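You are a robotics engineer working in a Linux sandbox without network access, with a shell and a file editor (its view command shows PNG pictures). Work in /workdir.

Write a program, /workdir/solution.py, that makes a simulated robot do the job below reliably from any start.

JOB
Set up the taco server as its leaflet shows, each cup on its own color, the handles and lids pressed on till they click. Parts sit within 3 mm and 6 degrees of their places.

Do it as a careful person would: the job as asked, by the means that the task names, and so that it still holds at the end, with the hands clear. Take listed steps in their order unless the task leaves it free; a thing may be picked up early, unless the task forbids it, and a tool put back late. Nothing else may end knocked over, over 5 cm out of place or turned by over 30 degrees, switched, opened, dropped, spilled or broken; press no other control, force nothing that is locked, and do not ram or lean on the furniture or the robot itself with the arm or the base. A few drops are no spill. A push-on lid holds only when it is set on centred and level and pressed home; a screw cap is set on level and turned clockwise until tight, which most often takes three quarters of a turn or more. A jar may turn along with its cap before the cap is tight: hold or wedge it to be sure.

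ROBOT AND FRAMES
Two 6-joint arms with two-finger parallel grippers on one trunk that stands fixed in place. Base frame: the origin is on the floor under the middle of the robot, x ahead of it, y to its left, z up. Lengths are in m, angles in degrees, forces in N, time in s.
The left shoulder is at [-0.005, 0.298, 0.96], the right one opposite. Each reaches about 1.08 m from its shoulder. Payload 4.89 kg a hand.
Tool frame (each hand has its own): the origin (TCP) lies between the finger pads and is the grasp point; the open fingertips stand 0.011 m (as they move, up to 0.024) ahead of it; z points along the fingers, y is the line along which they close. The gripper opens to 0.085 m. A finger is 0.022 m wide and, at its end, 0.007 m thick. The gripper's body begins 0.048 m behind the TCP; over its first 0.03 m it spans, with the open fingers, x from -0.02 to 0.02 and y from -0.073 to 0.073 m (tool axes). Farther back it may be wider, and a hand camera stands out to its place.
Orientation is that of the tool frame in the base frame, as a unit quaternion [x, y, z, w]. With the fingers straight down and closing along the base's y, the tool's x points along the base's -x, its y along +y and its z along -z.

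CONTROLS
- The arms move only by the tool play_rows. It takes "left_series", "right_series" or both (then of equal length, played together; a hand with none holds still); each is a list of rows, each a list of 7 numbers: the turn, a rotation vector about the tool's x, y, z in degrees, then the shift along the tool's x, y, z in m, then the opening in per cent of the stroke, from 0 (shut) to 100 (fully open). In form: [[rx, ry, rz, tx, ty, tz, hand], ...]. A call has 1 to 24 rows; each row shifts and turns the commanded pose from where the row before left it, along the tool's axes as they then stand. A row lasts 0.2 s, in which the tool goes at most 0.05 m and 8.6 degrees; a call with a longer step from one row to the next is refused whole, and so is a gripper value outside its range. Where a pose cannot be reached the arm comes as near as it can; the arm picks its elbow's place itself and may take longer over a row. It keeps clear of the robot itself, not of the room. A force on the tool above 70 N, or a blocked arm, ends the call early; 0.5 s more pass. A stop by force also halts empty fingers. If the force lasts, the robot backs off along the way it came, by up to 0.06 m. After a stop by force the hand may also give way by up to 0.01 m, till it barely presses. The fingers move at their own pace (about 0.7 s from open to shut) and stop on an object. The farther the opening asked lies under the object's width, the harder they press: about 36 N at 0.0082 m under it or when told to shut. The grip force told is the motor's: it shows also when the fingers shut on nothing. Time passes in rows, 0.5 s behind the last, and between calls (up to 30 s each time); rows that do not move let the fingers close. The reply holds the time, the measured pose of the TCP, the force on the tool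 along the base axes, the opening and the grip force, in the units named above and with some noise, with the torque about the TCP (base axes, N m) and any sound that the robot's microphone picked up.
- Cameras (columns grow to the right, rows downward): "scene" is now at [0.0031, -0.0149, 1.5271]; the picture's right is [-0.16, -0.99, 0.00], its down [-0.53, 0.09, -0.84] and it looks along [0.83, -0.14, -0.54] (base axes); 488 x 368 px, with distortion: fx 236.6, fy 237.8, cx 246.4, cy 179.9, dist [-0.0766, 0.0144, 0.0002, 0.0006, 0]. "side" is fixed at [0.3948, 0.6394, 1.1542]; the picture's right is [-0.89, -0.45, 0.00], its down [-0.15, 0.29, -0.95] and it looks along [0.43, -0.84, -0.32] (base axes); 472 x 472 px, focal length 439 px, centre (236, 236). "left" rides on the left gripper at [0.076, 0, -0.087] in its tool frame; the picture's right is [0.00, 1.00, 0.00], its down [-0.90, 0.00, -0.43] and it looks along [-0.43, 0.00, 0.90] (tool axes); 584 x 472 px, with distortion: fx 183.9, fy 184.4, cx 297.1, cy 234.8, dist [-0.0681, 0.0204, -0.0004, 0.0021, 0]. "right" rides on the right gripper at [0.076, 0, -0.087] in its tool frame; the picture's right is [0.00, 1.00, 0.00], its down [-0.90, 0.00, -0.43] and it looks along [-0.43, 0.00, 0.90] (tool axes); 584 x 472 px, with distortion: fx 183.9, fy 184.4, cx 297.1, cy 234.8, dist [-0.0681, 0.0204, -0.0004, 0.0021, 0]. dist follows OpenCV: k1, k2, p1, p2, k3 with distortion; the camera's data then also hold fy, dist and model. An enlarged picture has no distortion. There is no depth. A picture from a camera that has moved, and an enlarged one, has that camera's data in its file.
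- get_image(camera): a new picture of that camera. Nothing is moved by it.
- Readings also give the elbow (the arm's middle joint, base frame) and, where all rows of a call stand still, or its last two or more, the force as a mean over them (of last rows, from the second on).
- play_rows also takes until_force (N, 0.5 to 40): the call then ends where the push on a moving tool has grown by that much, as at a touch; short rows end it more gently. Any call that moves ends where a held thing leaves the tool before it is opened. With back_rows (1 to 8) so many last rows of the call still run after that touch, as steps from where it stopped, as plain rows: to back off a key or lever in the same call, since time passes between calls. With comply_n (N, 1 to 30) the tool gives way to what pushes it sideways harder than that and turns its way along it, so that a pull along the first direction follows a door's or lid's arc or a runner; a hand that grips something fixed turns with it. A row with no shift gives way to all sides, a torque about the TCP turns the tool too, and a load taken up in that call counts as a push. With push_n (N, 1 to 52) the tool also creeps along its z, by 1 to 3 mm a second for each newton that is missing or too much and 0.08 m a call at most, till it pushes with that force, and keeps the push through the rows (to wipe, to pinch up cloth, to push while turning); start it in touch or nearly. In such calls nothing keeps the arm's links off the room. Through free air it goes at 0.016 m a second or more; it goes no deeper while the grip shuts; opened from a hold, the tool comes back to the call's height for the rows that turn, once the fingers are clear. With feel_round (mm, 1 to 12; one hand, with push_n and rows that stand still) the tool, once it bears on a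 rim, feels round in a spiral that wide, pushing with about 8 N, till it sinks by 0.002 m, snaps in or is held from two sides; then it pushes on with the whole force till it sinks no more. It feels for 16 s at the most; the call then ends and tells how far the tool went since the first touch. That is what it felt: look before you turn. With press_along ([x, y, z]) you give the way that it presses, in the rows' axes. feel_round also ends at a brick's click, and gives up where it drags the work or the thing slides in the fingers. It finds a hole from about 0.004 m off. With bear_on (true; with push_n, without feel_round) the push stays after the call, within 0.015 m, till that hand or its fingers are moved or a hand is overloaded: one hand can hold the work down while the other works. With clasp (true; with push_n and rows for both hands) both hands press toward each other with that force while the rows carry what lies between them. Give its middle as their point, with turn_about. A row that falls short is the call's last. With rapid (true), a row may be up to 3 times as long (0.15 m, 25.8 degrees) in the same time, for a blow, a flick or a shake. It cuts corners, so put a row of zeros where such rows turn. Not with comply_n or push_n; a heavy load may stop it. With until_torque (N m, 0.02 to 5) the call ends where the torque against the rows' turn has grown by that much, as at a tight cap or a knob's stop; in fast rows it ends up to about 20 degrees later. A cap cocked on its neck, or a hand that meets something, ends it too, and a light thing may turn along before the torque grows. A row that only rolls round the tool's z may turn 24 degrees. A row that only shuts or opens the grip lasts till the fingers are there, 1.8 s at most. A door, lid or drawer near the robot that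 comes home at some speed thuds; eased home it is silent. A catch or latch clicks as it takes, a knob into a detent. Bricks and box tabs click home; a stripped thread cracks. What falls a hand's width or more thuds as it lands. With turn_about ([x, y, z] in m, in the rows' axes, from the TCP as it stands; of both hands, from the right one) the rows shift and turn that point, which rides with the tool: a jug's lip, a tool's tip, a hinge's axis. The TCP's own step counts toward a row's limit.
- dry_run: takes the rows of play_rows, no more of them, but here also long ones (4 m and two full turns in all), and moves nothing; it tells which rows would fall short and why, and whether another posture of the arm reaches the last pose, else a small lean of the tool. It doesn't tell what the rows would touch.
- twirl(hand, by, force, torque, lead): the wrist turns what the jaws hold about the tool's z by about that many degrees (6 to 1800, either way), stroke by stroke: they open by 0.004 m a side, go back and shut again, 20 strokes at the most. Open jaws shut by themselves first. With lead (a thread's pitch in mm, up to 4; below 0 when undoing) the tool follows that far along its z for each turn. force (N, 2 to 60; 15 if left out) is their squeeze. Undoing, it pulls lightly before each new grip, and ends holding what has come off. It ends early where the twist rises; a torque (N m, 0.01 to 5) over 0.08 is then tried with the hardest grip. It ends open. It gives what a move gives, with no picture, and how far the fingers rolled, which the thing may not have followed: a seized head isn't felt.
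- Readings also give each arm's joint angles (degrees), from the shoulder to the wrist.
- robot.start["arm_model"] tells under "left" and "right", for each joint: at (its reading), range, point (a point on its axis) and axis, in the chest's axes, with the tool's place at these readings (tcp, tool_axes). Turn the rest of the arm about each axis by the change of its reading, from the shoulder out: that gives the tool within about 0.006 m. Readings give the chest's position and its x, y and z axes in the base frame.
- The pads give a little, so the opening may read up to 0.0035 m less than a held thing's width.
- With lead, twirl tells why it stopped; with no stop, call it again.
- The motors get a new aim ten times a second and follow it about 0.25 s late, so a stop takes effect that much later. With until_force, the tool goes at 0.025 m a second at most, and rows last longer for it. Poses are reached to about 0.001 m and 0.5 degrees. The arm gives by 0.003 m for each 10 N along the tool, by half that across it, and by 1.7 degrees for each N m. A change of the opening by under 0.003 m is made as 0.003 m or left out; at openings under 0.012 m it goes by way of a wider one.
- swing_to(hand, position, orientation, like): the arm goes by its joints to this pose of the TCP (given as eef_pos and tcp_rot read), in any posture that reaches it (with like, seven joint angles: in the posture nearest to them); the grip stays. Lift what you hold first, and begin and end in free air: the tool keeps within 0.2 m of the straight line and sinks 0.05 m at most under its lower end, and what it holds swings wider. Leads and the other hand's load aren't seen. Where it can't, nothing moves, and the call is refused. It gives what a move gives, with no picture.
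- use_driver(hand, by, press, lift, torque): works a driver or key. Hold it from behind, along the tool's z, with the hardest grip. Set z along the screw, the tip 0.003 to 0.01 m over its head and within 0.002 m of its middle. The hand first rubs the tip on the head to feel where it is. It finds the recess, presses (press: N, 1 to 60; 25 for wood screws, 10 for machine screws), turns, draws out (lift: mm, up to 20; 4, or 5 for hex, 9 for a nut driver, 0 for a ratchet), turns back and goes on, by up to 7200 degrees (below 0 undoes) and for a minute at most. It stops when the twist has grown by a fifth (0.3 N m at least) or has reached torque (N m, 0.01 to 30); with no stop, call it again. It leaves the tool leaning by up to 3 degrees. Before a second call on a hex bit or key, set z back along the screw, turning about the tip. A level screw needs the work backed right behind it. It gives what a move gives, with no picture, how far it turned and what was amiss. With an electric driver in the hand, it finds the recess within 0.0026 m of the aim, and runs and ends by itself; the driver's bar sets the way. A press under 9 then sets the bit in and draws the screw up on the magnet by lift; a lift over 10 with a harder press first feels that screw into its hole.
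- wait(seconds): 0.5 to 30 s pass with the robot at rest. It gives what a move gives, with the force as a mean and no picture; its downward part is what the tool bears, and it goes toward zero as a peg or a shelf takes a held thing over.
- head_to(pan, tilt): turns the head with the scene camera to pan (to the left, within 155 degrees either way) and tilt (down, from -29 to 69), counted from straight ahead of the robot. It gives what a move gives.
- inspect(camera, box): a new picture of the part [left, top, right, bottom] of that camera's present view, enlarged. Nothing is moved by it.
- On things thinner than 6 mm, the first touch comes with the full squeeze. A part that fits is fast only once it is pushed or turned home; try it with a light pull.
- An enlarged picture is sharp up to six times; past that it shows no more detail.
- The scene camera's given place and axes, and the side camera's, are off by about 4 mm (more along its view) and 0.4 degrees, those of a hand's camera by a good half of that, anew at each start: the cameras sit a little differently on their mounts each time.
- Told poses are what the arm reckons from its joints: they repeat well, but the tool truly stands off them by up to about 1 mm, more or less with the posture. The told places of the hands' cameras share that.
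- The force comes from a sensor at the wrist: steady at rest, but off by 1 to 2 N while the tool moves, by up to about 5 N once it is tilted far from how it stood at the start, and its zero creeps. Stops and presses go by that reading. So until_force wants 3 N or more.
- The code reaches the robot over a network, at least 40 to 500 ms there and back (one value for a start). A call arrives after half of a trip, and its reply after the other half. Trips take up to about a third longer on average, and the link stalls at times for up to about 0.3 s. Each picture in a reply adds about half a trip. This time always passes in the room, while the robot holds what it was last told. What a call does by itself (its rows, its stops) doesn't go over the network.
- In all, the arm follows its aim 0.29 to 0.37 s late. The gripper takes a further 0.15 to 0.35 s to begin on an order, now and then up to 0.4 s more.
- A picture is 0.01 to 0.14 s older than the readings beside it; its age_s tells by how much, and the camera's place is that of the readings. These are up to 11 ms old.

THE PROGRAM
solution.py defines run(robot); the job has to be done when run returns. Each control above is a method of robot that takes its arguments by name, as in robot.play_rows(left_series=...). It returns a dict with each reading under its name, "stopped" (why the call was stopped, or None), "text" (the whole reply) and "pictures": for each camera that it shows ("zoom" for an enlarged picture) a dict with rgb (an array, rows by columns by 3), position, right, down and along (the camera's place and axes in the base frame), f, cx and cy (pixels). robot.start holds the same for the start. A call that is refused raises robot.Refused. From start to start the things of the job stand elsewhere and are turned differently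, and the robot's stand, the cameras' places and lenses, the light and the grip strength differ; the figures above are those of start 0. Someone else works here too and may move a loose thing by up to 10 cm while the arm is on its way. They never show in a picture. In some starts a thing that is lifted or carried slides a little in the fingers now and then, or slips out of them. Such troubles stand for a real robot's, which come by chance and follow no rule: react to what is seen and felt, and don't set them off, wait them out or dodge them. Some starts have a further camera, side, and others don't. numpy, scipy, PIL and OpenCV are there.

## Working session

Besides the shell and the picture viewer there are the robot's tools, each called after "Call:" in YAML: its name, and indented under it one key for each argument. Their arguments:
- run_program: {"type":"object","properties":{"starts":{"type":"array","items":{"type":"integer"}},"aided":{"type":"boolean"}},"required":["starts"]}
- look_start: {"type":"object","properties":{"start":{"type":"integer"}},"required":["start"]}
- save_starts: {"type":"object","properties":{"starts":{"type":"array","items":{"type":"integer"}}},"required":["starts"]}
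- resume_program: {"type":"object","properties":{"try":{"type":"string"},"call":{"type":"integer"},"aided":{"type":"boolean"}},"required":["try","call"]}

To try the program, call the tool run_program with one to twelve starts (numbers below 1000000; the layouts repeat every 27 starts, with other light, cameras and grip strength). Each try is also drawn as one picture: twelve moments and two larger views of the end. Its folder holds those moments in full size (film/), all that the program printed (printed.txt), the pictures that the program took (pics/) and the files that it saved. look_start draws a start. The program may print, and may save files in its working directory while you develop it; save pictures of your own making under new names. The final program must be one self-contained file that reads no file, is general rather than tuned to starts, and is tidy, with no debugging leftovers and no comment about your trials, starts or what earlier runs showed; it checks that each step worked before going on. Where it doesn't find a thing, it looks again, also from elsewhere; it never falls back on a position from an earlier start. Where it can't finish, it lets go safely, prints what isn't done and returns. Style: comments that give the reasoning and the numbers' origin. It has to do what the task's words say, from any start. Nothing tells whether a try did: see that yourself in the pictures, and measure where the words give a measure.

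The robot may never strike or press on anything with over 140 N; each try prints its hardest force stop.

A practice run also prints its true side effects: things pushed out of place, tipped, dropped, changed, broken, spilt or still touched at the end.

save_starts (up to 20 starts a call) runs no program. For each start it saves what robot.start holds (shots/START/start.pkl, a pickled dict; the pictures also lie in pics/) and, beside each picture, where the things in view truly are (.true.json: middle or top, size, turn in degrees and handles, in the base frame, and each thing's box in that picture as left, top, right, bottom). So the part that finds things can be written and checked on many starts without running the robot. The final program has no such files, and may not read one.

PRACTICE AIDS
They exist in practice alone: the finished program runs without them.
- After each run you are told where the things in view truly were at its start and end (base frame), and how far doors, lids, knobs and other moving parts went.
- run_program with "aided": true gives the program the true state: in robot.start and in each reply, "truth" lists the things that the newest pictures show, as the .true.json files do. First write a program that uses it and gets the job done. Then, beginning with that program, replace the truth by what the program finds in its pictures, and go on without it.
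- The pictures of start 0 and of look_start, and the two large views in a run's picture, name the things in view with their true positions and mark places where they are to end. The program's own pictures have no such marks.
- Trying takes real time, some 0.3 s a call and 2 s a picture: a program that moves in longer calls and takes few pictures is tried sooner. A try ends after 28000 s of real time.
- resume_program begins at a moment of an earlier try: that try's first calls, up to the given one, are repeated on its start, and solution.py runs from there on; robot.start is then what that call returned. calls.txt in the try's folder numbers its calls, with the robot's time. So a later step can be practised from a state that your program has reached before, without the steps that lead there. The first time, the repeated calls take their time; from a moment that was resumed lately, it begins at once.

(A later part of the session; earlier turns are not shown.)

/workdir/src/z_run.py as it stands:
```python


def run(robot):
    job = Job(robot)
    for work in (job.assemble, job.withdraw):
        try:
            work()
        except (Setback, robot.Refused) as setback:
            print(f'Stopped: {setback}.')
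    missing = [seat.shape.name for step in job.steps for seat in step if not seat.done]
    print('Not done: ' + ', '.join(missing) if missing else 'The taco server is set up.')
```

```bash
cd /workdir && wc -l src/*.py && cat build.py && cat ed.py && cat src/a_head.py src/b_shapes.py
```

```text
   137 src/a_head.py
   347 src/b_shapes.py
   266 src/c_vision.py
   216 src/d_search.py
   250 src/e_arm.py
   258 src/f_room.py
   204 src/g_survey.py
   225 src/h_grips.py
    41 src/i_seats.py
   174 src/j_hand.py
   166 src/k_job.py
    11 src/z_run.py
  2295 total
import glob,sys
s=''.join(open(f).read() for f in sorted(glob.glob('/workdir/src/[a-y]_*.py')))
open('/workdir/lib.py','w').write(s)
if sys.argv[1:]==['final']:
    s=s.rstrip()+'\n'+open('/workdir/src/z_run.py').read()
    open('/workdir/solution.py','w').write(''.join(l for l in s.splitlines(True) if not l.rstrip().endswith('# DEV')))
elif len(sys.argv)>1:
    open('/workdir/solution.py','w').write(s.rstrip()+'\n'+''.join('\n\n'+open(f).read() for f in sys.argv[1:]))
class Ed:
    def __init__(s,p): import os; s.p=p if os.path.exists(p) else '/workdir/src/'+p; s.s=open(s.p).read()
    def __enter__(s): return s
    def __exit__(s,t,*a):
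        if t is None: open(s.p,'w').write(s.s)
    def rep(s,a,b):
        assert s.s.count(a)==1,(s.s.count(a),a)
        s.s=s.s.replace(a,b)
    def block(s,start,end,new):
        assert s.s.count(start)==1,(s.s.count(start),start)
        a=s.s.index(start); b=s.s.index(end,a+1) if end else len(s.s); s.s=s.s[:a]+new+s.s[b:]
"""Set up the taco server as its leaflet shows.

The leaflet's order is kept: four dividers into the slots, the tie rod through
them, two handles, three cups, three lids, three spoons, three shells.

Every part is known by a wire model of its edges. Parts are found by matching
these models to enlarged pictures and measured by fitting them to the edges:
once before the grasp, once in the hand over their place, and once after the
release. Grasps and routes are chosen against a model of the arms and of all
that was seen on the table. Lengths are in metres and angles in degrees, but the
parts' drawings are in millimetres. A pose is a 4 x 4 matrix.
"""
import itertools
from collections import namedtuple
from functools import cached_property

import cv2
import numpy as np
from scipy import ndimage
from scipy.optimize import least_squares
from scipy.spatial.transform import Rotation

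MM = 0.001


class Setback(Exception):
    """A step did not work out; it may be tried again."""


class Lost(Setback):
    """Something is not where it was thought to be: the table has to be looked over again."""


# --------------------------------------------------------------------------
# Poses
# --------------------------------------------------------------------------

X, Y, Z = np.eye(3)
# The tool with its fingers down and its camera on the robot's side.
DOWN = np.diag([-1.0, 1.0, -1.0, 1.0])
inv = np.linalg.inv


def norm(v):
    return np.linalg.norm(v, axis=-1)


def unit(v):
    v = np.asarray(v, float)
    return v / np.maximum(norm(v), 1e-12)[..., None]


def dot(a, b):
    return np.einsum('...i,...i->...', a, b)


def shift(v):
    """The pose (or poses) of a shift by v."""
    v = np.asarray(v, float)
    pose = np.tile(np.eye(4), v.shape[:-1] + (1, 1))
    pose[..., :3, 3] = v
    return pose


def turn(axis, degrees=1.0):
    """The pose (or poses) of a turn by the rotation vector axis * degrees."""
    vector = np.asarray(degrees, float)[..., None] * axis
    pose = shift(np.zeros_like(vector))
    matrix = Rotation.from_rotvec(vector.reshape(-1, 3), degrees=True).as_matrix()
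    pose[..., :3, :3] = matrix.reshape(vector.shape + (3,))
    return pose


def motion(six):
    """A shift and a rotation vector as one pose."""
    return shift(six[..., :3]) @ turn(six[..., 3:])


def six_of(pose):
    """The inverse of motion."""
    return np.r_[pose[:3, 3], Rotation.from_matrix(pose[:3, :3]).as_rotvec(degrees=True)]


def frame(origin, x, y, z):
    pose = shift(origin)
    pose[:3, :3] = np.column_stack([x, y, z])
    return pose


def place_of(pose):
    return pose[..., :3, 3]


def moved_to(pose, place):
    """The same orientation at another place."""
    return shift(place - place_of(pose)) @ pose


def carry(pose, points):
    """Points given in the pose's frame, in the frame that the pose is given in."""
    points = np.asarray(points, float)
    origin = place_of(pose) if points.ndim == 1 else pose[..., None, :3, 3]
    return swing(pose, points) + origin


def swing(pose, vectors):
    return vectors @ np.swapaxes(pose[..., :3, :3], -1, -2)


def heading(v):
    return np.degrees(np.arctan2(v[..., 1], v[..., 0]))


def angle_between(a, b):
    return np.degrees(np.arccos(np.clip(dot(unit(a), unit(b)), -1, 1)))


def turn_onto(a, b):
    """The least turn that takes direction a to direction b."""
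    return turn(unit(np.cross(a, b)), angle_between(a, b))


def lattice(*axes):
    """Every combination of the values given for each axis, one a row."""
    return np.stack(np.meshgrid(*axes, indexing='ij'), -1).reshape(-1, len(axes)).astype(float)


def corners_of(boxes):
    return np.vstack([lattice(*box.T) for box in boxes])


def span(reach, step):
    """Steps from -reach to reach, with zero among them."""
    count = int(reach / step + 1e-6)
    return np.arange(-count, count + 1) * step


# --------------------------------------------------------------------------
# The kit, in millimetres, as measured on the parts
# --------------------------------------------------------------------------

# The base's frame lies in the middle of its top: x runs toward the cups' end,
# y toward the green well.
BASE_HALF = (162, 100)
BASE_THICK = 20
SLOTS_X = (-112, -68, -24, 20)
WELL_X, WELL_DEPTH = 76, 9
WELLS_Y = {'white': -64, 'red': 0, 'green': 64}
SPOON_X, SPOON_DEPTH = 120, 15
HANDLE_X, HANDLE_LEG, HANDLE_BAR, HANDLE_PIN = 148, 32, 34, 12
ROD_Y, ROD_Z = 69, 26
ROD_SHAFT, ROD_KNOB = 146, 16
CUP_HEIGHT = 38
LID_SKIRT, LID_TOP, LID_KNOB_TOP = 6, 8, 21
SHELL_HEIGHT = 55
# The board that the rod, the handles and the spoons come on, from the middle of its top.
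BOARD_THICK = 18
BOARD_ROD, BOARD_HANDLES, BOARD_SPOONS, BOARD_ROW = (75, -22, 8), (-105, -5), (70, 105, 140), 18


class Shape:
    """The wire model of a part.

    Each edge sample has a centre, a tangent and a radius: it stands for one side
    of a tube's outline, or, with radius 0, for a sharp edge. A sharp edge shows
    if one of its two faces does, or, if it is 'faint', only against the
    background. 'darker' tells on which side of it the picture is darker, if any.
    """

    def __init__(self, name, round_about=None):
        self.name = name
        self.round_about = round_about  # the index of its axis, if it is round
        self.samples = []
        self.patches = {}  # colour: points that have it; a search starts from the very first
        self.solids = []   # (low corner, high corner) of boxes that fill the part
        self.rests = []    # the poses in which it is laid out over the table top; bare table last
        self.tumbles = []  # further poses in which it may come to rest after a fall
        self.alike = [np.eye(4)]  # turns that leave the part as it is
        self.twins = [np.eye(4)]  # turns that only a close look tells apart
        self.elbow_room = 6 * MM  # a second sighting within this is the same part
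        self.squeeze = 10 * MM    # how far under its width the jaws are sent: the full force
        self.brittle = False
        self.give = 0.0           # how far it rocks aside, without harm, in its place
        if round_about is not None:
            self.alike = turn(np.eye(3)[round_about], np.arange(0, 360, 15))

    def edge(self, path, radius=0.0, faces=(0, 0), faint=False, darker=0):
        path = np.asarray(path, float)
        middle = (path[1:] + path[:-1]) / 2
        faces = [np.broadcast_to(face, middle.shape) for face in faces]
        traits = np.broadcast_to([radius * MM, faint, darker], middle.shape)
        self.samples.append(np.hstack([middle * MM, unit(np.diff(path, axis=0)), *faces, traits]))

    def tube(self, path, radius, dark=False):
        for side in (1, -1):
            self.edge(path, side * radius, darker=-side * dark)

    def ring(self, centre, radius, count, axis=Z, hole=False, taper=0.0, **traits):
        """The rim of a round face that looks along axis, or of a hole in such a face."""
        path = circle(centre, radius, count, axis)
        outward = unit(path[1:] + path[:-1] - 2 * np.asarray(centre))
        self.edge(path, faces=(axis, axis if hole else outward + taper * axis), **traits)

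    def polygon(self, corners, counts, **traits):
        for start, end, count in zip(corners, corners[1:] + corners[:1], counts):
            self.edge(line(start, end, count), **traits)

    def block(self, low, high, counts):
        """The twelve edges of a box, with so many samples along each axis."""
        for along in range(3):
            a, b = (along + 1) % 3, (along + 2) % 3
            for side_a, side_b in itertools.product((-1, 1), repeat=2):
                ends = np.array([low, high], float)
                ends[:, a] = (high if side_a > 0 else low)[a]
                ends[:, b] = (high if side_b > 0 else low)[b]
                self.edge(line(*ends, counts[along]),
                          faces=(side_a * np.eye(3)[a], side_b * np.eye(3)[b]))

    def patch(self, colour, points):
        self.patches[colour] = np.vstack([*self.patches.get(colour, ()), np.multiply(points, MM)])

    def solid(self, low, high):
        self.solids.append(np.array([low, high], float) * MM)

    def rest(self, height, axis=Z, degrees=0, fallen=False):
        (self.tumbles if fallen else self.rests).append(shift(Z * height * MM) @ turn(axis, degrees))

    @cached_property
    def wire(self):
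        return np.vstack(self.samples)

    @cached_property
    def body(self):
        """Points that fill the part."""
        points = [self.wire[self.wire[:, 12] == 0, :3]]
        for low, high in self.solids:
            grid = lattice(*[np.linspace(a, b, int((b - a) / (3 * MM)) + 2) for a, b in zip(low, high)])
            if self.round_about is not None:
                grid = grid[norm(np.delete(grid, self.round_about, 1)) <= high[1]]
            points.append(grid)
        return np.vstack(points)

    @cached_property
    def bounds(self):
        corners = np.vstack(self.solids)
        return np.array([corners.min(0), corners.max(0)])

    @cached_property
    def middle(self):
        return self.bounds.mean(0)

    @cached_property
    def radius(self):
        return norm(self.wire[:, :3] - self.middle).max()


def line(start, end, count):
    return np.linspace(start, end, count + 1)


def circle(centre, radius, count, axis=Z):
    first = np.roll(np.abs(axis), 1) * radius
    return centre + swing(turn(axis, np.linspace(0, 360, count + 1)), first)


def base_shape():
    shape = Shape('base')
    low, high = (-BASE_HALF[0], -BASE_HALF[1], -BASE_THICK), (*BASE_HALF, 0)
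    shape.block(low, high, (24, 16, 1))
    shape.solid(low, high)
    shape.rest(BASE_THICK)
    for x in SLOTS_X:
        corners = [(x + 3.2, -55, 0), (x + 3.2, 55, 0), (x - 3.2, 55, 0), (x - 3.2, -55, 0)]
        shape.polygon(corners, (9, 1, 9, 1), darker=1)
    for colour in ('red', 'green', 'white'):
        y = WELLS_Y[colour]
        shape.ring((WELL_X, y, 0), 24.5, 16, hole=True)
        shape.ring((SPOON_X, y, 0), 4.3, 8, hole=True, darker=1)
        shape.patch(colour, circle((WELL_X, y, -WELL_DEPTH / 2), 13, 6)[1:])
    for x, y in lattice((-HANDLE_X, HANDLE_X), (-HANDLE_LEG, HANDLE_LEG)):
        shape.ring((x, y, 0), 4.1, 8, hole=True, darker=1)
    return shape


def divider_shape():
    """The origin lies where the plate stands on the base; the hole is at +y."""
    shape = Shape('divider')
    shape.block((-3, -78, 0), (3, 78, 42), (4, 20, 8))
    shape.solid((-3, -78, 0), (3, 78, 42))
    shape.solid((-3, -55, -10), (3, 55, 0))
    for side in (1, -1):
        shape.ring((3 * side, ROD_Y, ROD_Z), 3.8, 10, side * X, hole=True)
        shape.polygon([(2.7 * side, y, z) for y, z in ((55, 0), (55, -9.6), (-55, -9.6), (-55, 0))],
                      (2, 10, 2), faces=(side * X, side * X))
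    shape.patch('wood', [(0, y, 40) for y in (0, 72, -72, 25, -25, 50, -50)])
    shape.patch('wood', [(0, y, 6) for y in (0, 70, -70)])
    shape.twins.append(turn(Z, 180))
    shape.rest(14)  # in its stand
    for degrees in (90, -90):
        shape.rest(3, Y, degrees, fallen=True)
    return shape


def rack_shape():
    """The base with its dividers, which still show when other parts hide most of it."""
    shape = base_shape()
    for x in SLOTS_X:
        shape.block((x - 3, -78, -3), (x + 3, 78, 42), (1, 10, 4))
    shape.samples = [rows[(rows[:, 2] > 0) | (i < len(BASE.samples))]
                     for i, rows in enumerate(shape.samples)]
    return shape


def rod_shape():
    """The origin lies where the shaft leaves the knob; the tip points along -x."""
    shape = Shape('tie rod', round_about=0)
    shape.tube(line((3 - ROD_SHAFT, 0, 0), (-6, 0, 0), 22), 3)
    shape.tube(line((1, 0, 0), (ROD_KNOB - 1, 0, 0), 6), 8, dark=True)
    shape.ring((ROD_KNOB, 0, 0), 7.7, 20, X, faint=True)
    shape.ring((0, 0, 0), 7.9, 20, -X, faint=True)
    shape.ring((-ROD_SHAFT, 0, 0), 1, 6, -X, faint=True, taper=0.7)
    shape.solid((-ROD_SHAFT, -3, -3), (0, 3, 3))
    shape.solid((0, -8, -8), (ROD_KNOB, 8, 8))
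    shape.patch('black', [(9, 0, 0), (9, 4, 0), (9, -4, 0), (13, 0, 0), (5, 0, 0)])
    shape.patch('steel', line((-20, 0, 0), (-140, 0, 0), 6))
    shape.rest(BOARD_THICK + BOARD_ROD[2])
    shape.rest(8, -Y, 2)
    return shape


def handle_shape():
    """The origin lies between the collars' undersides; the bar runs along y."""
    shape = Shape('handle')
    shape.alike.append(turn(Z, 180))
    shape.tube(line((0, -20, HANDLE_BAR), (0, 20, HANDLE_BAR), 8), 4.9)
    shape.solid((-5, -32, 29), (5, 32, 39))
    shape.patch('black', (0, 0, HANDLE_BAR))
    bend = np.radians(np.linspace(0, 90, 5))
    for side in (1, -1):
        y = side * HANDLE_LEG
        shape.tube(line((0, y, 6), (0, y, 22), 4), 4.9)
        shape.tube(np.c_[0 * bend, side * (20 + 12 * np.cos(bend)), 22 + 12 * np.sin(bend)], 4.9)
        shape.tube(line((0, y, -10), (0, y, -2), 2), 3.8)
        shape.ring((0, y, 0), 7.5, 12, -Z, faint=True)
        shape.solid((-5, y - 5, 3), (5, y + 5, 32))
        shape.solid((-7, y - 7, 0), (7, y + 7, 3))
        shape.solid((-4, y - 4, -HANDLE_PIN), (4, y + 4, 0))
        shape.patch('black', [(0, y, 4), (0, y, 18), (0, side * 28, 30), (0, side * 15, HANDLE_BAR)])
    shape.patch('not black', [(0, 0, 12), (0, 0, 50), (0, 48, 20), (0, -48, 20)])
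    shape.rest(BOARD_THICK)
    shape.rest(HANDLE_PIN)
    shape.rest(7.5, Y, 94.4)
    return shape


def cup_shape(colour):
    shape = Shape(colour + ' cup', round_about=2)
    shape.ring((0, 0, CUP_HEIGHT), 27, 36)
    shape.ring((0, 0, CUP_HEIGHT), 24, 18, hole=True)
    shape.ring((0, 0, 1), 23.6, 28, -Z, taper=0.2)
    shape.tube(line((0, 0, 28), (0, 0, 37), 2), 27)
    shape.solid((-24, -24, 0), (24, 24, CUP_HEIGHT))
    shape.patch(colour, [(0, 0, 35), *circle((0, 0, 36), 19, 8)[1:]])
    shape.squeeze = 4.5 * MM
    shape.rest(0)
    shape.rest(23.4, Y, 83, fallen=True)
    shape.rest(CUP_HEIGHT, Y, 180, fallen=True)
    return shape


def lid_shape():
    """The lid is clear: both sides of its skirt show."""
    shape = Shape('lid', round_about=2)
    shape.ring((0, 0, 7.5), 30, 32, faint=True)
    for radius in (30, 28.5):
        shape.ring((0, 0, 0), radius, 20, -Z, faint=True)
    shape.ring((0, 0, LID_KNOB_TOP), 8, 20, faint=True, darker=1, taper=0.3)
    shape.ring((0, 0, LID_TOP), 8.1, 20, -Z, faint=True, darker=-1)
    shape.tube(line((0, 0, 10), (0, 0, 19), 3), 8.6, dark=True)
    shape.solid((-26, -26, 0), (26, 26, LID_TOP))
    shape.solid((-8, -8, LID_TOP), (8, 8, LID_KNOB_TOP))
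    shape.patch('black', [(0, 0, 16), *circle((0, 0, 16), 5, 4)[1:]])
    shape.patch('not black', circle((0, 0, LID_TOP), 24, 5)[1:])
    shape.rest(0)
    shape.rest(LID_KNOB_TOP, Y, 180, fallen=True)
    shape.rest(22.2, Y, 149.5, fallen=True)  # on its knob and its rim
    return shape


def spoon_shape():
    """The origin lies at the stem's end; the bowl is hollow toward -y."""
    shape = Shape('spoon')
    shape.tube(line((0, 0, 2), (0, 0, 14), 2), 4)
    shape.tube(line((0, 0, 16), (0, 0, 60), 12), 4)
    shape.ring((0, 0, 0.5), 3.7, 6, -Z, faint=True)
    around = np.radians(np.linspace(-60, 240, 25))
    shape.edge(np.c_[11 * np.cos(around), 0 * around - 2, 78 + 15.4 * np.sin(around)])
    shape.solid((-4, -4, 0), (4, 4, 64))
    shape.solid((-11, -2.2, 64), (11, 2.2, 93))
    shape.patch('wood', [(0, 0, 78), (7, 0, 78), (-7, 0, 78), (0, 0, 88), (0, 0, 55), (0, 0, 30)])
    shape.twins.append(turn(Z, 180))
    shape.rest(BOARD_THICK - SPOON_DEPTH)
    shape.rest(4, X, -90)
    return shape


def shell_rim(angles, inset=0):
    """A disc, folded round a radius of 9.3 till its walls lean out by 10.5 degrees."""
    across, along = 60 * np.sin(np.radians(angles)), 61.3 * np.cos(np.radians(angles))
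    bend = np.minimum(np.abs(across) / 9.3, np.radians(79.5))
    wall, radius = np.abs(across) - 9.3 * bend, 9.3 - inset
    return np.c_[np.sign(across) * (radius * np.sin(bend) + wall * np.cos(bend)), along,
                 10 - radius * np.cos(bend) + wall * np.sin(bend)]


def shell_shape():
    """The origin lies under the middle of the fold, which runs along y."""
    shape = Shape('shell')
    shape.alike.append(turn(Z, 180))
    shape.edge(shell_rim(np.linspace(0, 360, 73)))
    for side in (1, -1):
        shape.edge(shell_rim(side * np.linspace(40, 140, 15), inset=2.2))
    shape.solid((-12, -60, 0), (12, 60, 25))
    shape.solid((-16, -45, 25), (16, 45, 44))
    shape.solid((-17, -25, 44), (17, 25, SHELL_HEIGHT))
    shape.patch('corn', [(0, 0, 25), (0, 50, 10), (0, -50, 10), (11, 0, 42), (-11, 0, 42),
                         (0, 28, 20), (0, -28, 20)])
    rim = shell_rim(np.linspace(-90, 90, 91))
    shape.body = np.linspace(rim, rim * (1, -1, 1), 31).reshape(-1, 3)
    shape.brittle, shape.give = True, 1.2 * MM
    shape.rest(8)  # in its rack
    shape.rest(0)
    shape.rest(7.5, Y, 79.5, fallen=True)
    return shape


def board_shape():
    shape = Shape('board')
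    shape.block((-160, -35, -BOARD_THICK), (160, 35, 0), (24, 10, 1))
    shape.solid((-160, -35, -BOARD_THICK), (160, 35, 0))
    for x in (-45, 45):
        shape.solid((x - 6, -29, 0), (x + 6, -15, 8.5))  # the rod's rests
    for x, leg in lattice(BOARD_HANDLES, (-HANDLE_LEG, HANDLE_LEG)):
        shape.ring((x + leg, BOARD_ROW, 0), 4.3, 10, hole=True, darker=1)
    for x in BOARD_SPOONS:
        shape.ring((x, BOARD_ROW, 0), 4.3, 10, hole=True, darker=1)
    shape.patch('wood', [(x, -5, 0) for x in (0, -150, 150, -100, 100, -50, 50)])
    shape.twins.append(turn(Z, 180))
    shape.rest(BOARD_THICK)
    return shape


def leaflet_shape():
    """An A3 sheet that leans back. It is only there to be kept clear of."""
    shape = Shape('leaflet')
    shape.polygon([(0, -210, 0), (0, 210, 0), (0, 210, 297), (0, -210, 297)], (28, 20, 28, 20),
                  faces=(-X, -X))
    shape.solid((-5, -210, 0), (10, 210, 297))
    shape.patch('not table', lattice([0], (0, -195, 195), (15, 70, 150)))
    shape.patch('table', lattice([-15], (-230, 230), (0, 50)))
    shape.rest(0, Y, 30)
    shape.elbow_room = 0.1 * X
    return shape


def edge_shape():
    """A stretch of the table's front edge; x runs into the table."""
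    shape = Shape('edge of the table')
    shape.edge(line((0, -300, 0), (0, 300, 0), 60))
    shape.solid((0, -300, -2), (2, 300, 0))
    return shape


BASE, DIVIDER, ROD, HANDLE = base_shape(), divider_shape(), rod_shape(), handle_shape()
LID, SPOON, SHELL = lid_shape(), spoon_shape(), shell_shape()
RACK, BOARD, LEAFLET, EDGE = rack_shape(), board_shape(), leaflet_shape(), edge_shape()
CUPS = {colour: cup_shape(colour) for colour in WELLS_Y}
ON_THE_BOARD = {
    ROD: shift(np.array([BOARD_ROD]) * MM),
    HANDLE: shift(lattice(BOARD_HANDLES, [BOARD_ROW], [0]) * MM) @ turn(Z, 90),
    SPOON: shift(lattice(BOARD_SPOONS, [BOARD_ROW], [-SPOON_DEPTH]) * MM),
}
```

```bash
cd /workdir && cat src/h_grips.py
```

```text
# --------------------------------------------------------------------------
# Ways to hold the parts, and the choice among them
# --------------------------------------------------------------------------

# The tool's pose in the part's frame, the part's width there, and how much it is to be avoided.
Grip = namedtuple('Grip', 'pose width cost')
# One arm takes a part with one grip and brings it to the goal, a pose of the part.
Transfer = namedtuple('Transfer', 'arm grip goal cost')
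STAND_OFF = 0.05  # the hand comes and goes along its fingers, from this far off
LIFT = 0.025      # enough to draw any part out of its holder
TILTS = span(45, 7.5)


def pinches(point, across, inward, width, bite, tilts=TILTS, cost=0):
    """Grips that close along across on a point, and reach past it by bite along inward (mm).

    The hand may tilt about the line of closing; the point then lies toward the pads' corner.
    """
    for tilt, spin in itertools.product(tilts, (1, -1)):
        along = swing(turn(across, tilt), inward)
        to_corner = -np.sign(tilt) * np.cross(across, along)
        aside = min(abs(tilt) / 45, 1) * max(PAD_HALF_WIDTH - 0.7 * bite * MM, 0)
        behind = (bite * MM - (PAD_HALF_WIDTH - aside) * (to_corner @ inward)) / (along @ inward)
        tcp = np.multiply(point, MM) - aside * to_corner + (behind - tip_ahead(width * MM)) * along
        yield Grip(frame(tcp, spin * np.cross(across, along), spin * across, along),
                   width * MM, cost + abs(tilt) ** 2 / 50)


def divider_grips():
    for y, bite in lattice((0, -45, 45), (18, 13, 8)):
        yield from pinches((0, y, 42), X, -Z, 6, bite, cost=abs(y) + 6 * (18 - bite))


def rod_grips():
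    """The rod is held close to its knob. On the board only the pads' corners fit in there."""
    for roll in (0, 7.5):
        _, across, up = turn(X, roll)[:3, :3].T
        yield from pinches((-15.5, 0, 0), across, -up, 6, 3.8, (0, -36, -45))


def handle_grips():
    bar, both_legs = (0, 0, HANDLE_BAR), 2 * HANDLE_LEG + 9.8
    for roll in TILTS:
        across, _, up = turn(Y, roll)[:3, :3].T
        yield from pinches(bar, across, -up, 9.8, 9, TILTS[::2], roll ** 2 / 50)
    yield from pinches((0, 0, 22), Y, -Z, both_legs, 14, cost=15)
    # A lying handle is taken aslant by its legs, so that a quarter turn stands it up.
    # A steeper grip only serves to lay it down where there is more room.
    for flip in HANDLE.alike:
        down = -(HANDLE.rests[-1] @ flip)[2, :3]
        tilts = np.r_[TILTS, np.sign(down[0]) * np.array([51, 57])]
        yield from pinches((0, 0, 17), Y, down, both_legs, 5, tilts)
        for y in (0, -12, 12):
            yield from pinches((0, y, HANDLE_BAR), np.cross(down, Y), down, 9.8, 4, cost=20 + abs(y))
        for side in (1, -1):
            yield from pinches((0, side * HANDLE_LEG, 17), Y, down, 9.8, 5, tilts, 50)
            yield from pinches((0, side * 27.5, 29.5), unit(np.cross(down, (0, side, -1))), down,
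                               13, 4.5, (-50, -40, -30, 30, 40, 50), 80)  # across the bend


def spoon_grips():
    yield from pinches((0, 0, 93), Y, -Z, 4.4, 24)
    for across in swing(turn(Z, np.arange(0, 360, 15)), X):
        yield from pinches((0, 0, 53), across, np.cross(across, Z), 8, 4, (40, 50, 58), 30)


def shell_grips():
    top = (0, 0, SHELL_HEIGHT)
    for roll in (0, 8, -8):  # less than its walls lean out by, so the pads still meet the rims
        across, _, up = turn(Y, roll)[:3, :3].T
        yield from pinches(top, across, -up, 34.3 * up[2], 11, span(60, 7.5), 10 * abs(roll))
    # Between two other shells there is room for the pads, but not for their carriers.
    yield from pinches(top, X, -Z, 34.3, 6.5, cost=25)


def round_grips(shape, grips):
    """The grips from all round a round part."""
    grips = list(grips)
    return [grip._replace(pose=spin @ grip.pose) for spin in shape.alike for grip in grips]


GRIPS = {
    DIVIDER: list(divider_grips()),
    ROD: round_grips(ROD, rod_grips()),
    HANDLE: list(handle_grips()),
    LID: round_grips(LID, pinches((0, 0, LID_KNOB_TOP), Y, -Z, 17.5, 11, span(55, 11))),
    SPOON: list(spoon_grips()),
    SHELL: list(shell_grips()),
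    **{cup: round_grips(cup, pinches((0, 0, CUP_HEIGHT), Y, -Z, 54, 16, span(55, 11)))
       for cup in CUPS.values()},
}


def grip_on(body, tip):
    """What pads that reach to tip do to some points, all in the tool's axes.

    Gives the middle and the width of what they pinch and how far from opposite they
    bear on it, or nothing if they would only meet a slope.
    """
    def pinched(inset):
        return body[(np.abs(body[:, 0] - tip[0]) < PAD_HALF_WIDTH - inset) & (body[:, 2] < tip[2] - inset)]

    points, core = pinched(0), pinched(2.5 * MM)
    if len(core) < 4 or np.ptp(core[:, 1]) < max(np.ptp(points[:, 1]) - 1.2 * MM, 3 * MM):
        return None
    low, high = points[:, 1].min(), points[:, 1].max()
    one, other = points[points[:, 1] < low + 0.7 * MM], points[points[:, 1] > high - 0.7 * MM]
    askew = np.maximum(one.min(0) - other.max(0), other.min(0) - one.max(0)).clip(0)[::2]
    return (low + high) / 2, high - low, norm(askew) / (high - low)


def makeshift_grips(part):
    """Grips from above on a part that lies anyhow. They do for moving it to a handier place."""
    body = carry(part.pose, part.shape.body) - part.middle
    axes = part.pose[:3, :3].T
    ways = np.vstack([axes, axes * (1, 1, 0), np.cross(axes, Z)])
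    ways = unit(ways[(norm(ways) > 0.3) & (np.abs(ways[:, 2]) < 0.7)])
    ways = ways[~np.triu(np.abs(ways @ ways.T) > 0.998, 1).any(0)]  # each of them once
    for across, tilt in itertools.product(ways, span(40, 20)):
        along = swing(turn(across, tilt), unit(across[2] * across - Z))
        axes = frame(part.middle, np.cross(across, along), across, along)
        local = body @ axes[:3, :3]
        for x in span(part.shape.radius, 8 * MM):
            under = local[np.abs(local[:, 0] - x) < PAD_HALF_WIDTH]
            for bite in np.r_[4:9, 10:32:2] * MM if len(under) else ():
                depth = under[:, 2].min() + bite
                y, width, askew = grip_on(under, (x, 0, depth)) or (0, STROKE, 1)
                if width > STROKE - 4 * MM or askew > 0.6 or (part.shape.brittle and width < 12 * MM):
                    continue  # rubber holds up to 30 degrees askew; a thin thing gets the full squeeze
                tool = shift((x, y, depth - tip_ahead(width)))
                if gap_to(np.c_[local, 0 * local[:, 0]], tool, hand_boxes(width + 3 * MM), MM) > 0:
                    cost = 100 + 150 * askew + abs(x) / MM + tilt ** 2 / 50 + 0.2 / bite
                    for spin in (0, 180):
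                        yield Grip(inv(part.pose) @ axes @ tool @ turn(Z, spin), width, cost)


class Planner:
    """Chooses the arm and the grip that bring a part to its goal."""

    # The gap left on either side of the part as the fingers pass it, and what a tight one costs.
    GAPS = ((6 * MM, 0), (4 * MM, 8), (2.5 * MM, 20), (1.5 * MM, 45))

    def __init__(self, room, part, failed_grips=()):
        self.room, self.part, self.failed_grips = room, part, failed_grips
        self.cloud = room.obstacles(but=part)
        room.map_roof()

    def opening(self, tool, width):
        """The widest opening with which the hand comes and goes there, and its cost."""
        cloud = self.cloud[norm(self.cloud[:, :3] - place_of(tool)) < 0.25]

        def clear(back, opening):
            gap = 0.7 * MM + 0.05 * back
            return self.room.clearance(tool @ shift(-back * Z), opening, cloud, gap) >= gap

        for gap, cost in self.GAPS if clear(0, width) else ():
            opening = np.clip(width + 2 * gap, 12 * MM, STROKE)  # the jaws overshoot smaller ones
            if all(clear(back, opening) for back in np.linspace(0, STAND_OFF, 4)):
                return opening, cost
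        return None, np.inf

    def strain(self, arm, tools, outward):
        """The arm's strain on its way to the tool poses and off along outward."""
        stops = np.array([tools, tools @ shift(-STAND_OFF * Z), shift(outward) @ tools])
        return np.where(self.room.allows(arm, stops), arm.posture(stops)[2], np.inf).max(0)

    def screening(self, arm, tools, point):
        """By how many millimetres, up to 20, the arm comes too near the head's sight of a point."""
        centres, radii = arm.spheres(tools)
        beside = norm(np.cross(centres - point, unit(place_of(self.room.rig.head.mount) - point)))
        return np.clip(20 - (beside - radii).min(-1) / MM, 0, 20)

    def direct(self, start, goal, outward=LIFT * Z, grips=None):
        """The best transfer from one pose to another, which is entered against outward."""
        grips, goals = grips or GRIPS[self.part.shape], goal @ np.array(self.part.shape.alike)
        poses = np.array([grip.pose for grip in grips])
        takes, leaves = start @ poses, goals @ poses[:, None]
        prices = [grip.cost + 15 * sum(np.allclose(grip.pose, other.pose, atol=5e-3)
                                       for other in self.failed_grips) for grip in grips]
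        over_goal = carry(goal, self.part.shape.middle) + outward
        # The right arm has all of the base in easy reach, and its camera is trued up already.
        costs = np.array([
            (self.strain(arm, takes, LIFT * Z) + prices)[:, None]
            + self.strain(arm, leaves, outward) + 40 * (arm.side == 'left')
            + 0.5 * self.screening(arm, shift(outward) @ leaves, over_goal)
            + 0.02 * (np.abs(arm.posture(takes)[1])[:, None] + np.abs(arm.posture(leaves)[1]))
            for arm in self.room.rig.arms])
        costs += 40 * (2 + takes[:, None, 2, 2] + leaves[..., 2, 2])  # upright is best
        best, tightness = Transfer(None, None, None, np.inf), {}
        for a, g, k in zip(*np.unravel_index(np.argsort(costs, axis=None)[:1500], costs.shape)):
            if costs[a, g, k] >= best.cost:
                break
            if g not in tightness:
                tightness[g] = self.opening(takes[g], grips[g].width)[1]
            cost = costs[a, g, k] + tightness[g]
            if cost < best.cost:
                cost += self.opening(leaves[g, k], grips[g].width)[1]
            if cost < best.cost:
                best = Transfer(self.room.rig.arms[a], grips[g], goals[k], cost)
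        return best if best.arm else None

    def roomiest(self, poses, free, needed, count):
        """Some of the poses, each in another place, with the most free cells round the part."""
        room, shape = self.room, self.part.shape
        others = [part for part in room.parts if part is not self.part]
        space = np.minimum(ndimage.distance_transform_edt(free) * CELL, room.distance_from(others))
        space[norm(room.cells - room.rig.arms[0].root) > 0.95] = 0
        space = space[room.cell_of(carry(poses, shape.wire[::3, :3]))].min(1)
        return distinct(poses[np.argsort(-space)[:np.count_nonzero(space > needed)]], shape, count)

    def free_poses(self, rest):
        """Poses on bare table in which the part is turned as in a rest, but for its heading."""
        room, shape = self.room, self.part.shape
        yaws = turn(Z, np.arange(0, 360, 30)) @ self.grounded(rest)
        spots = shift(room.cells[::6, ::6][room.bare[::6, ::6]])
        poses = self.roomiest((spots[:, None] @ yaws).reshape(-1, 4, 4), room.bare, 0.02, 40)
        # The way round matters to the grips, though not to the room that the part takes.
        return [*poses, *(moved_to(turn(Z, 180) @ poses, place_of(poses)) if shape is None else ())]

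    def edge_poses(self, rest):
        """Poses in which the part juts out over the table's front, so that a finger gets under it."""
        room = self.room
        yaws = turn(Z, np.arange(0, 360, 90)) @ self.grounded(rest)
        spots = room.front @ shift(lattice([8 * MM], span(0.8, 0.03), [0]))
        return self.roomiest((spots[:, None] @ yaws).reshape(-1, 4, 4), room.bare | ~room.top, 0.01, 40)
```

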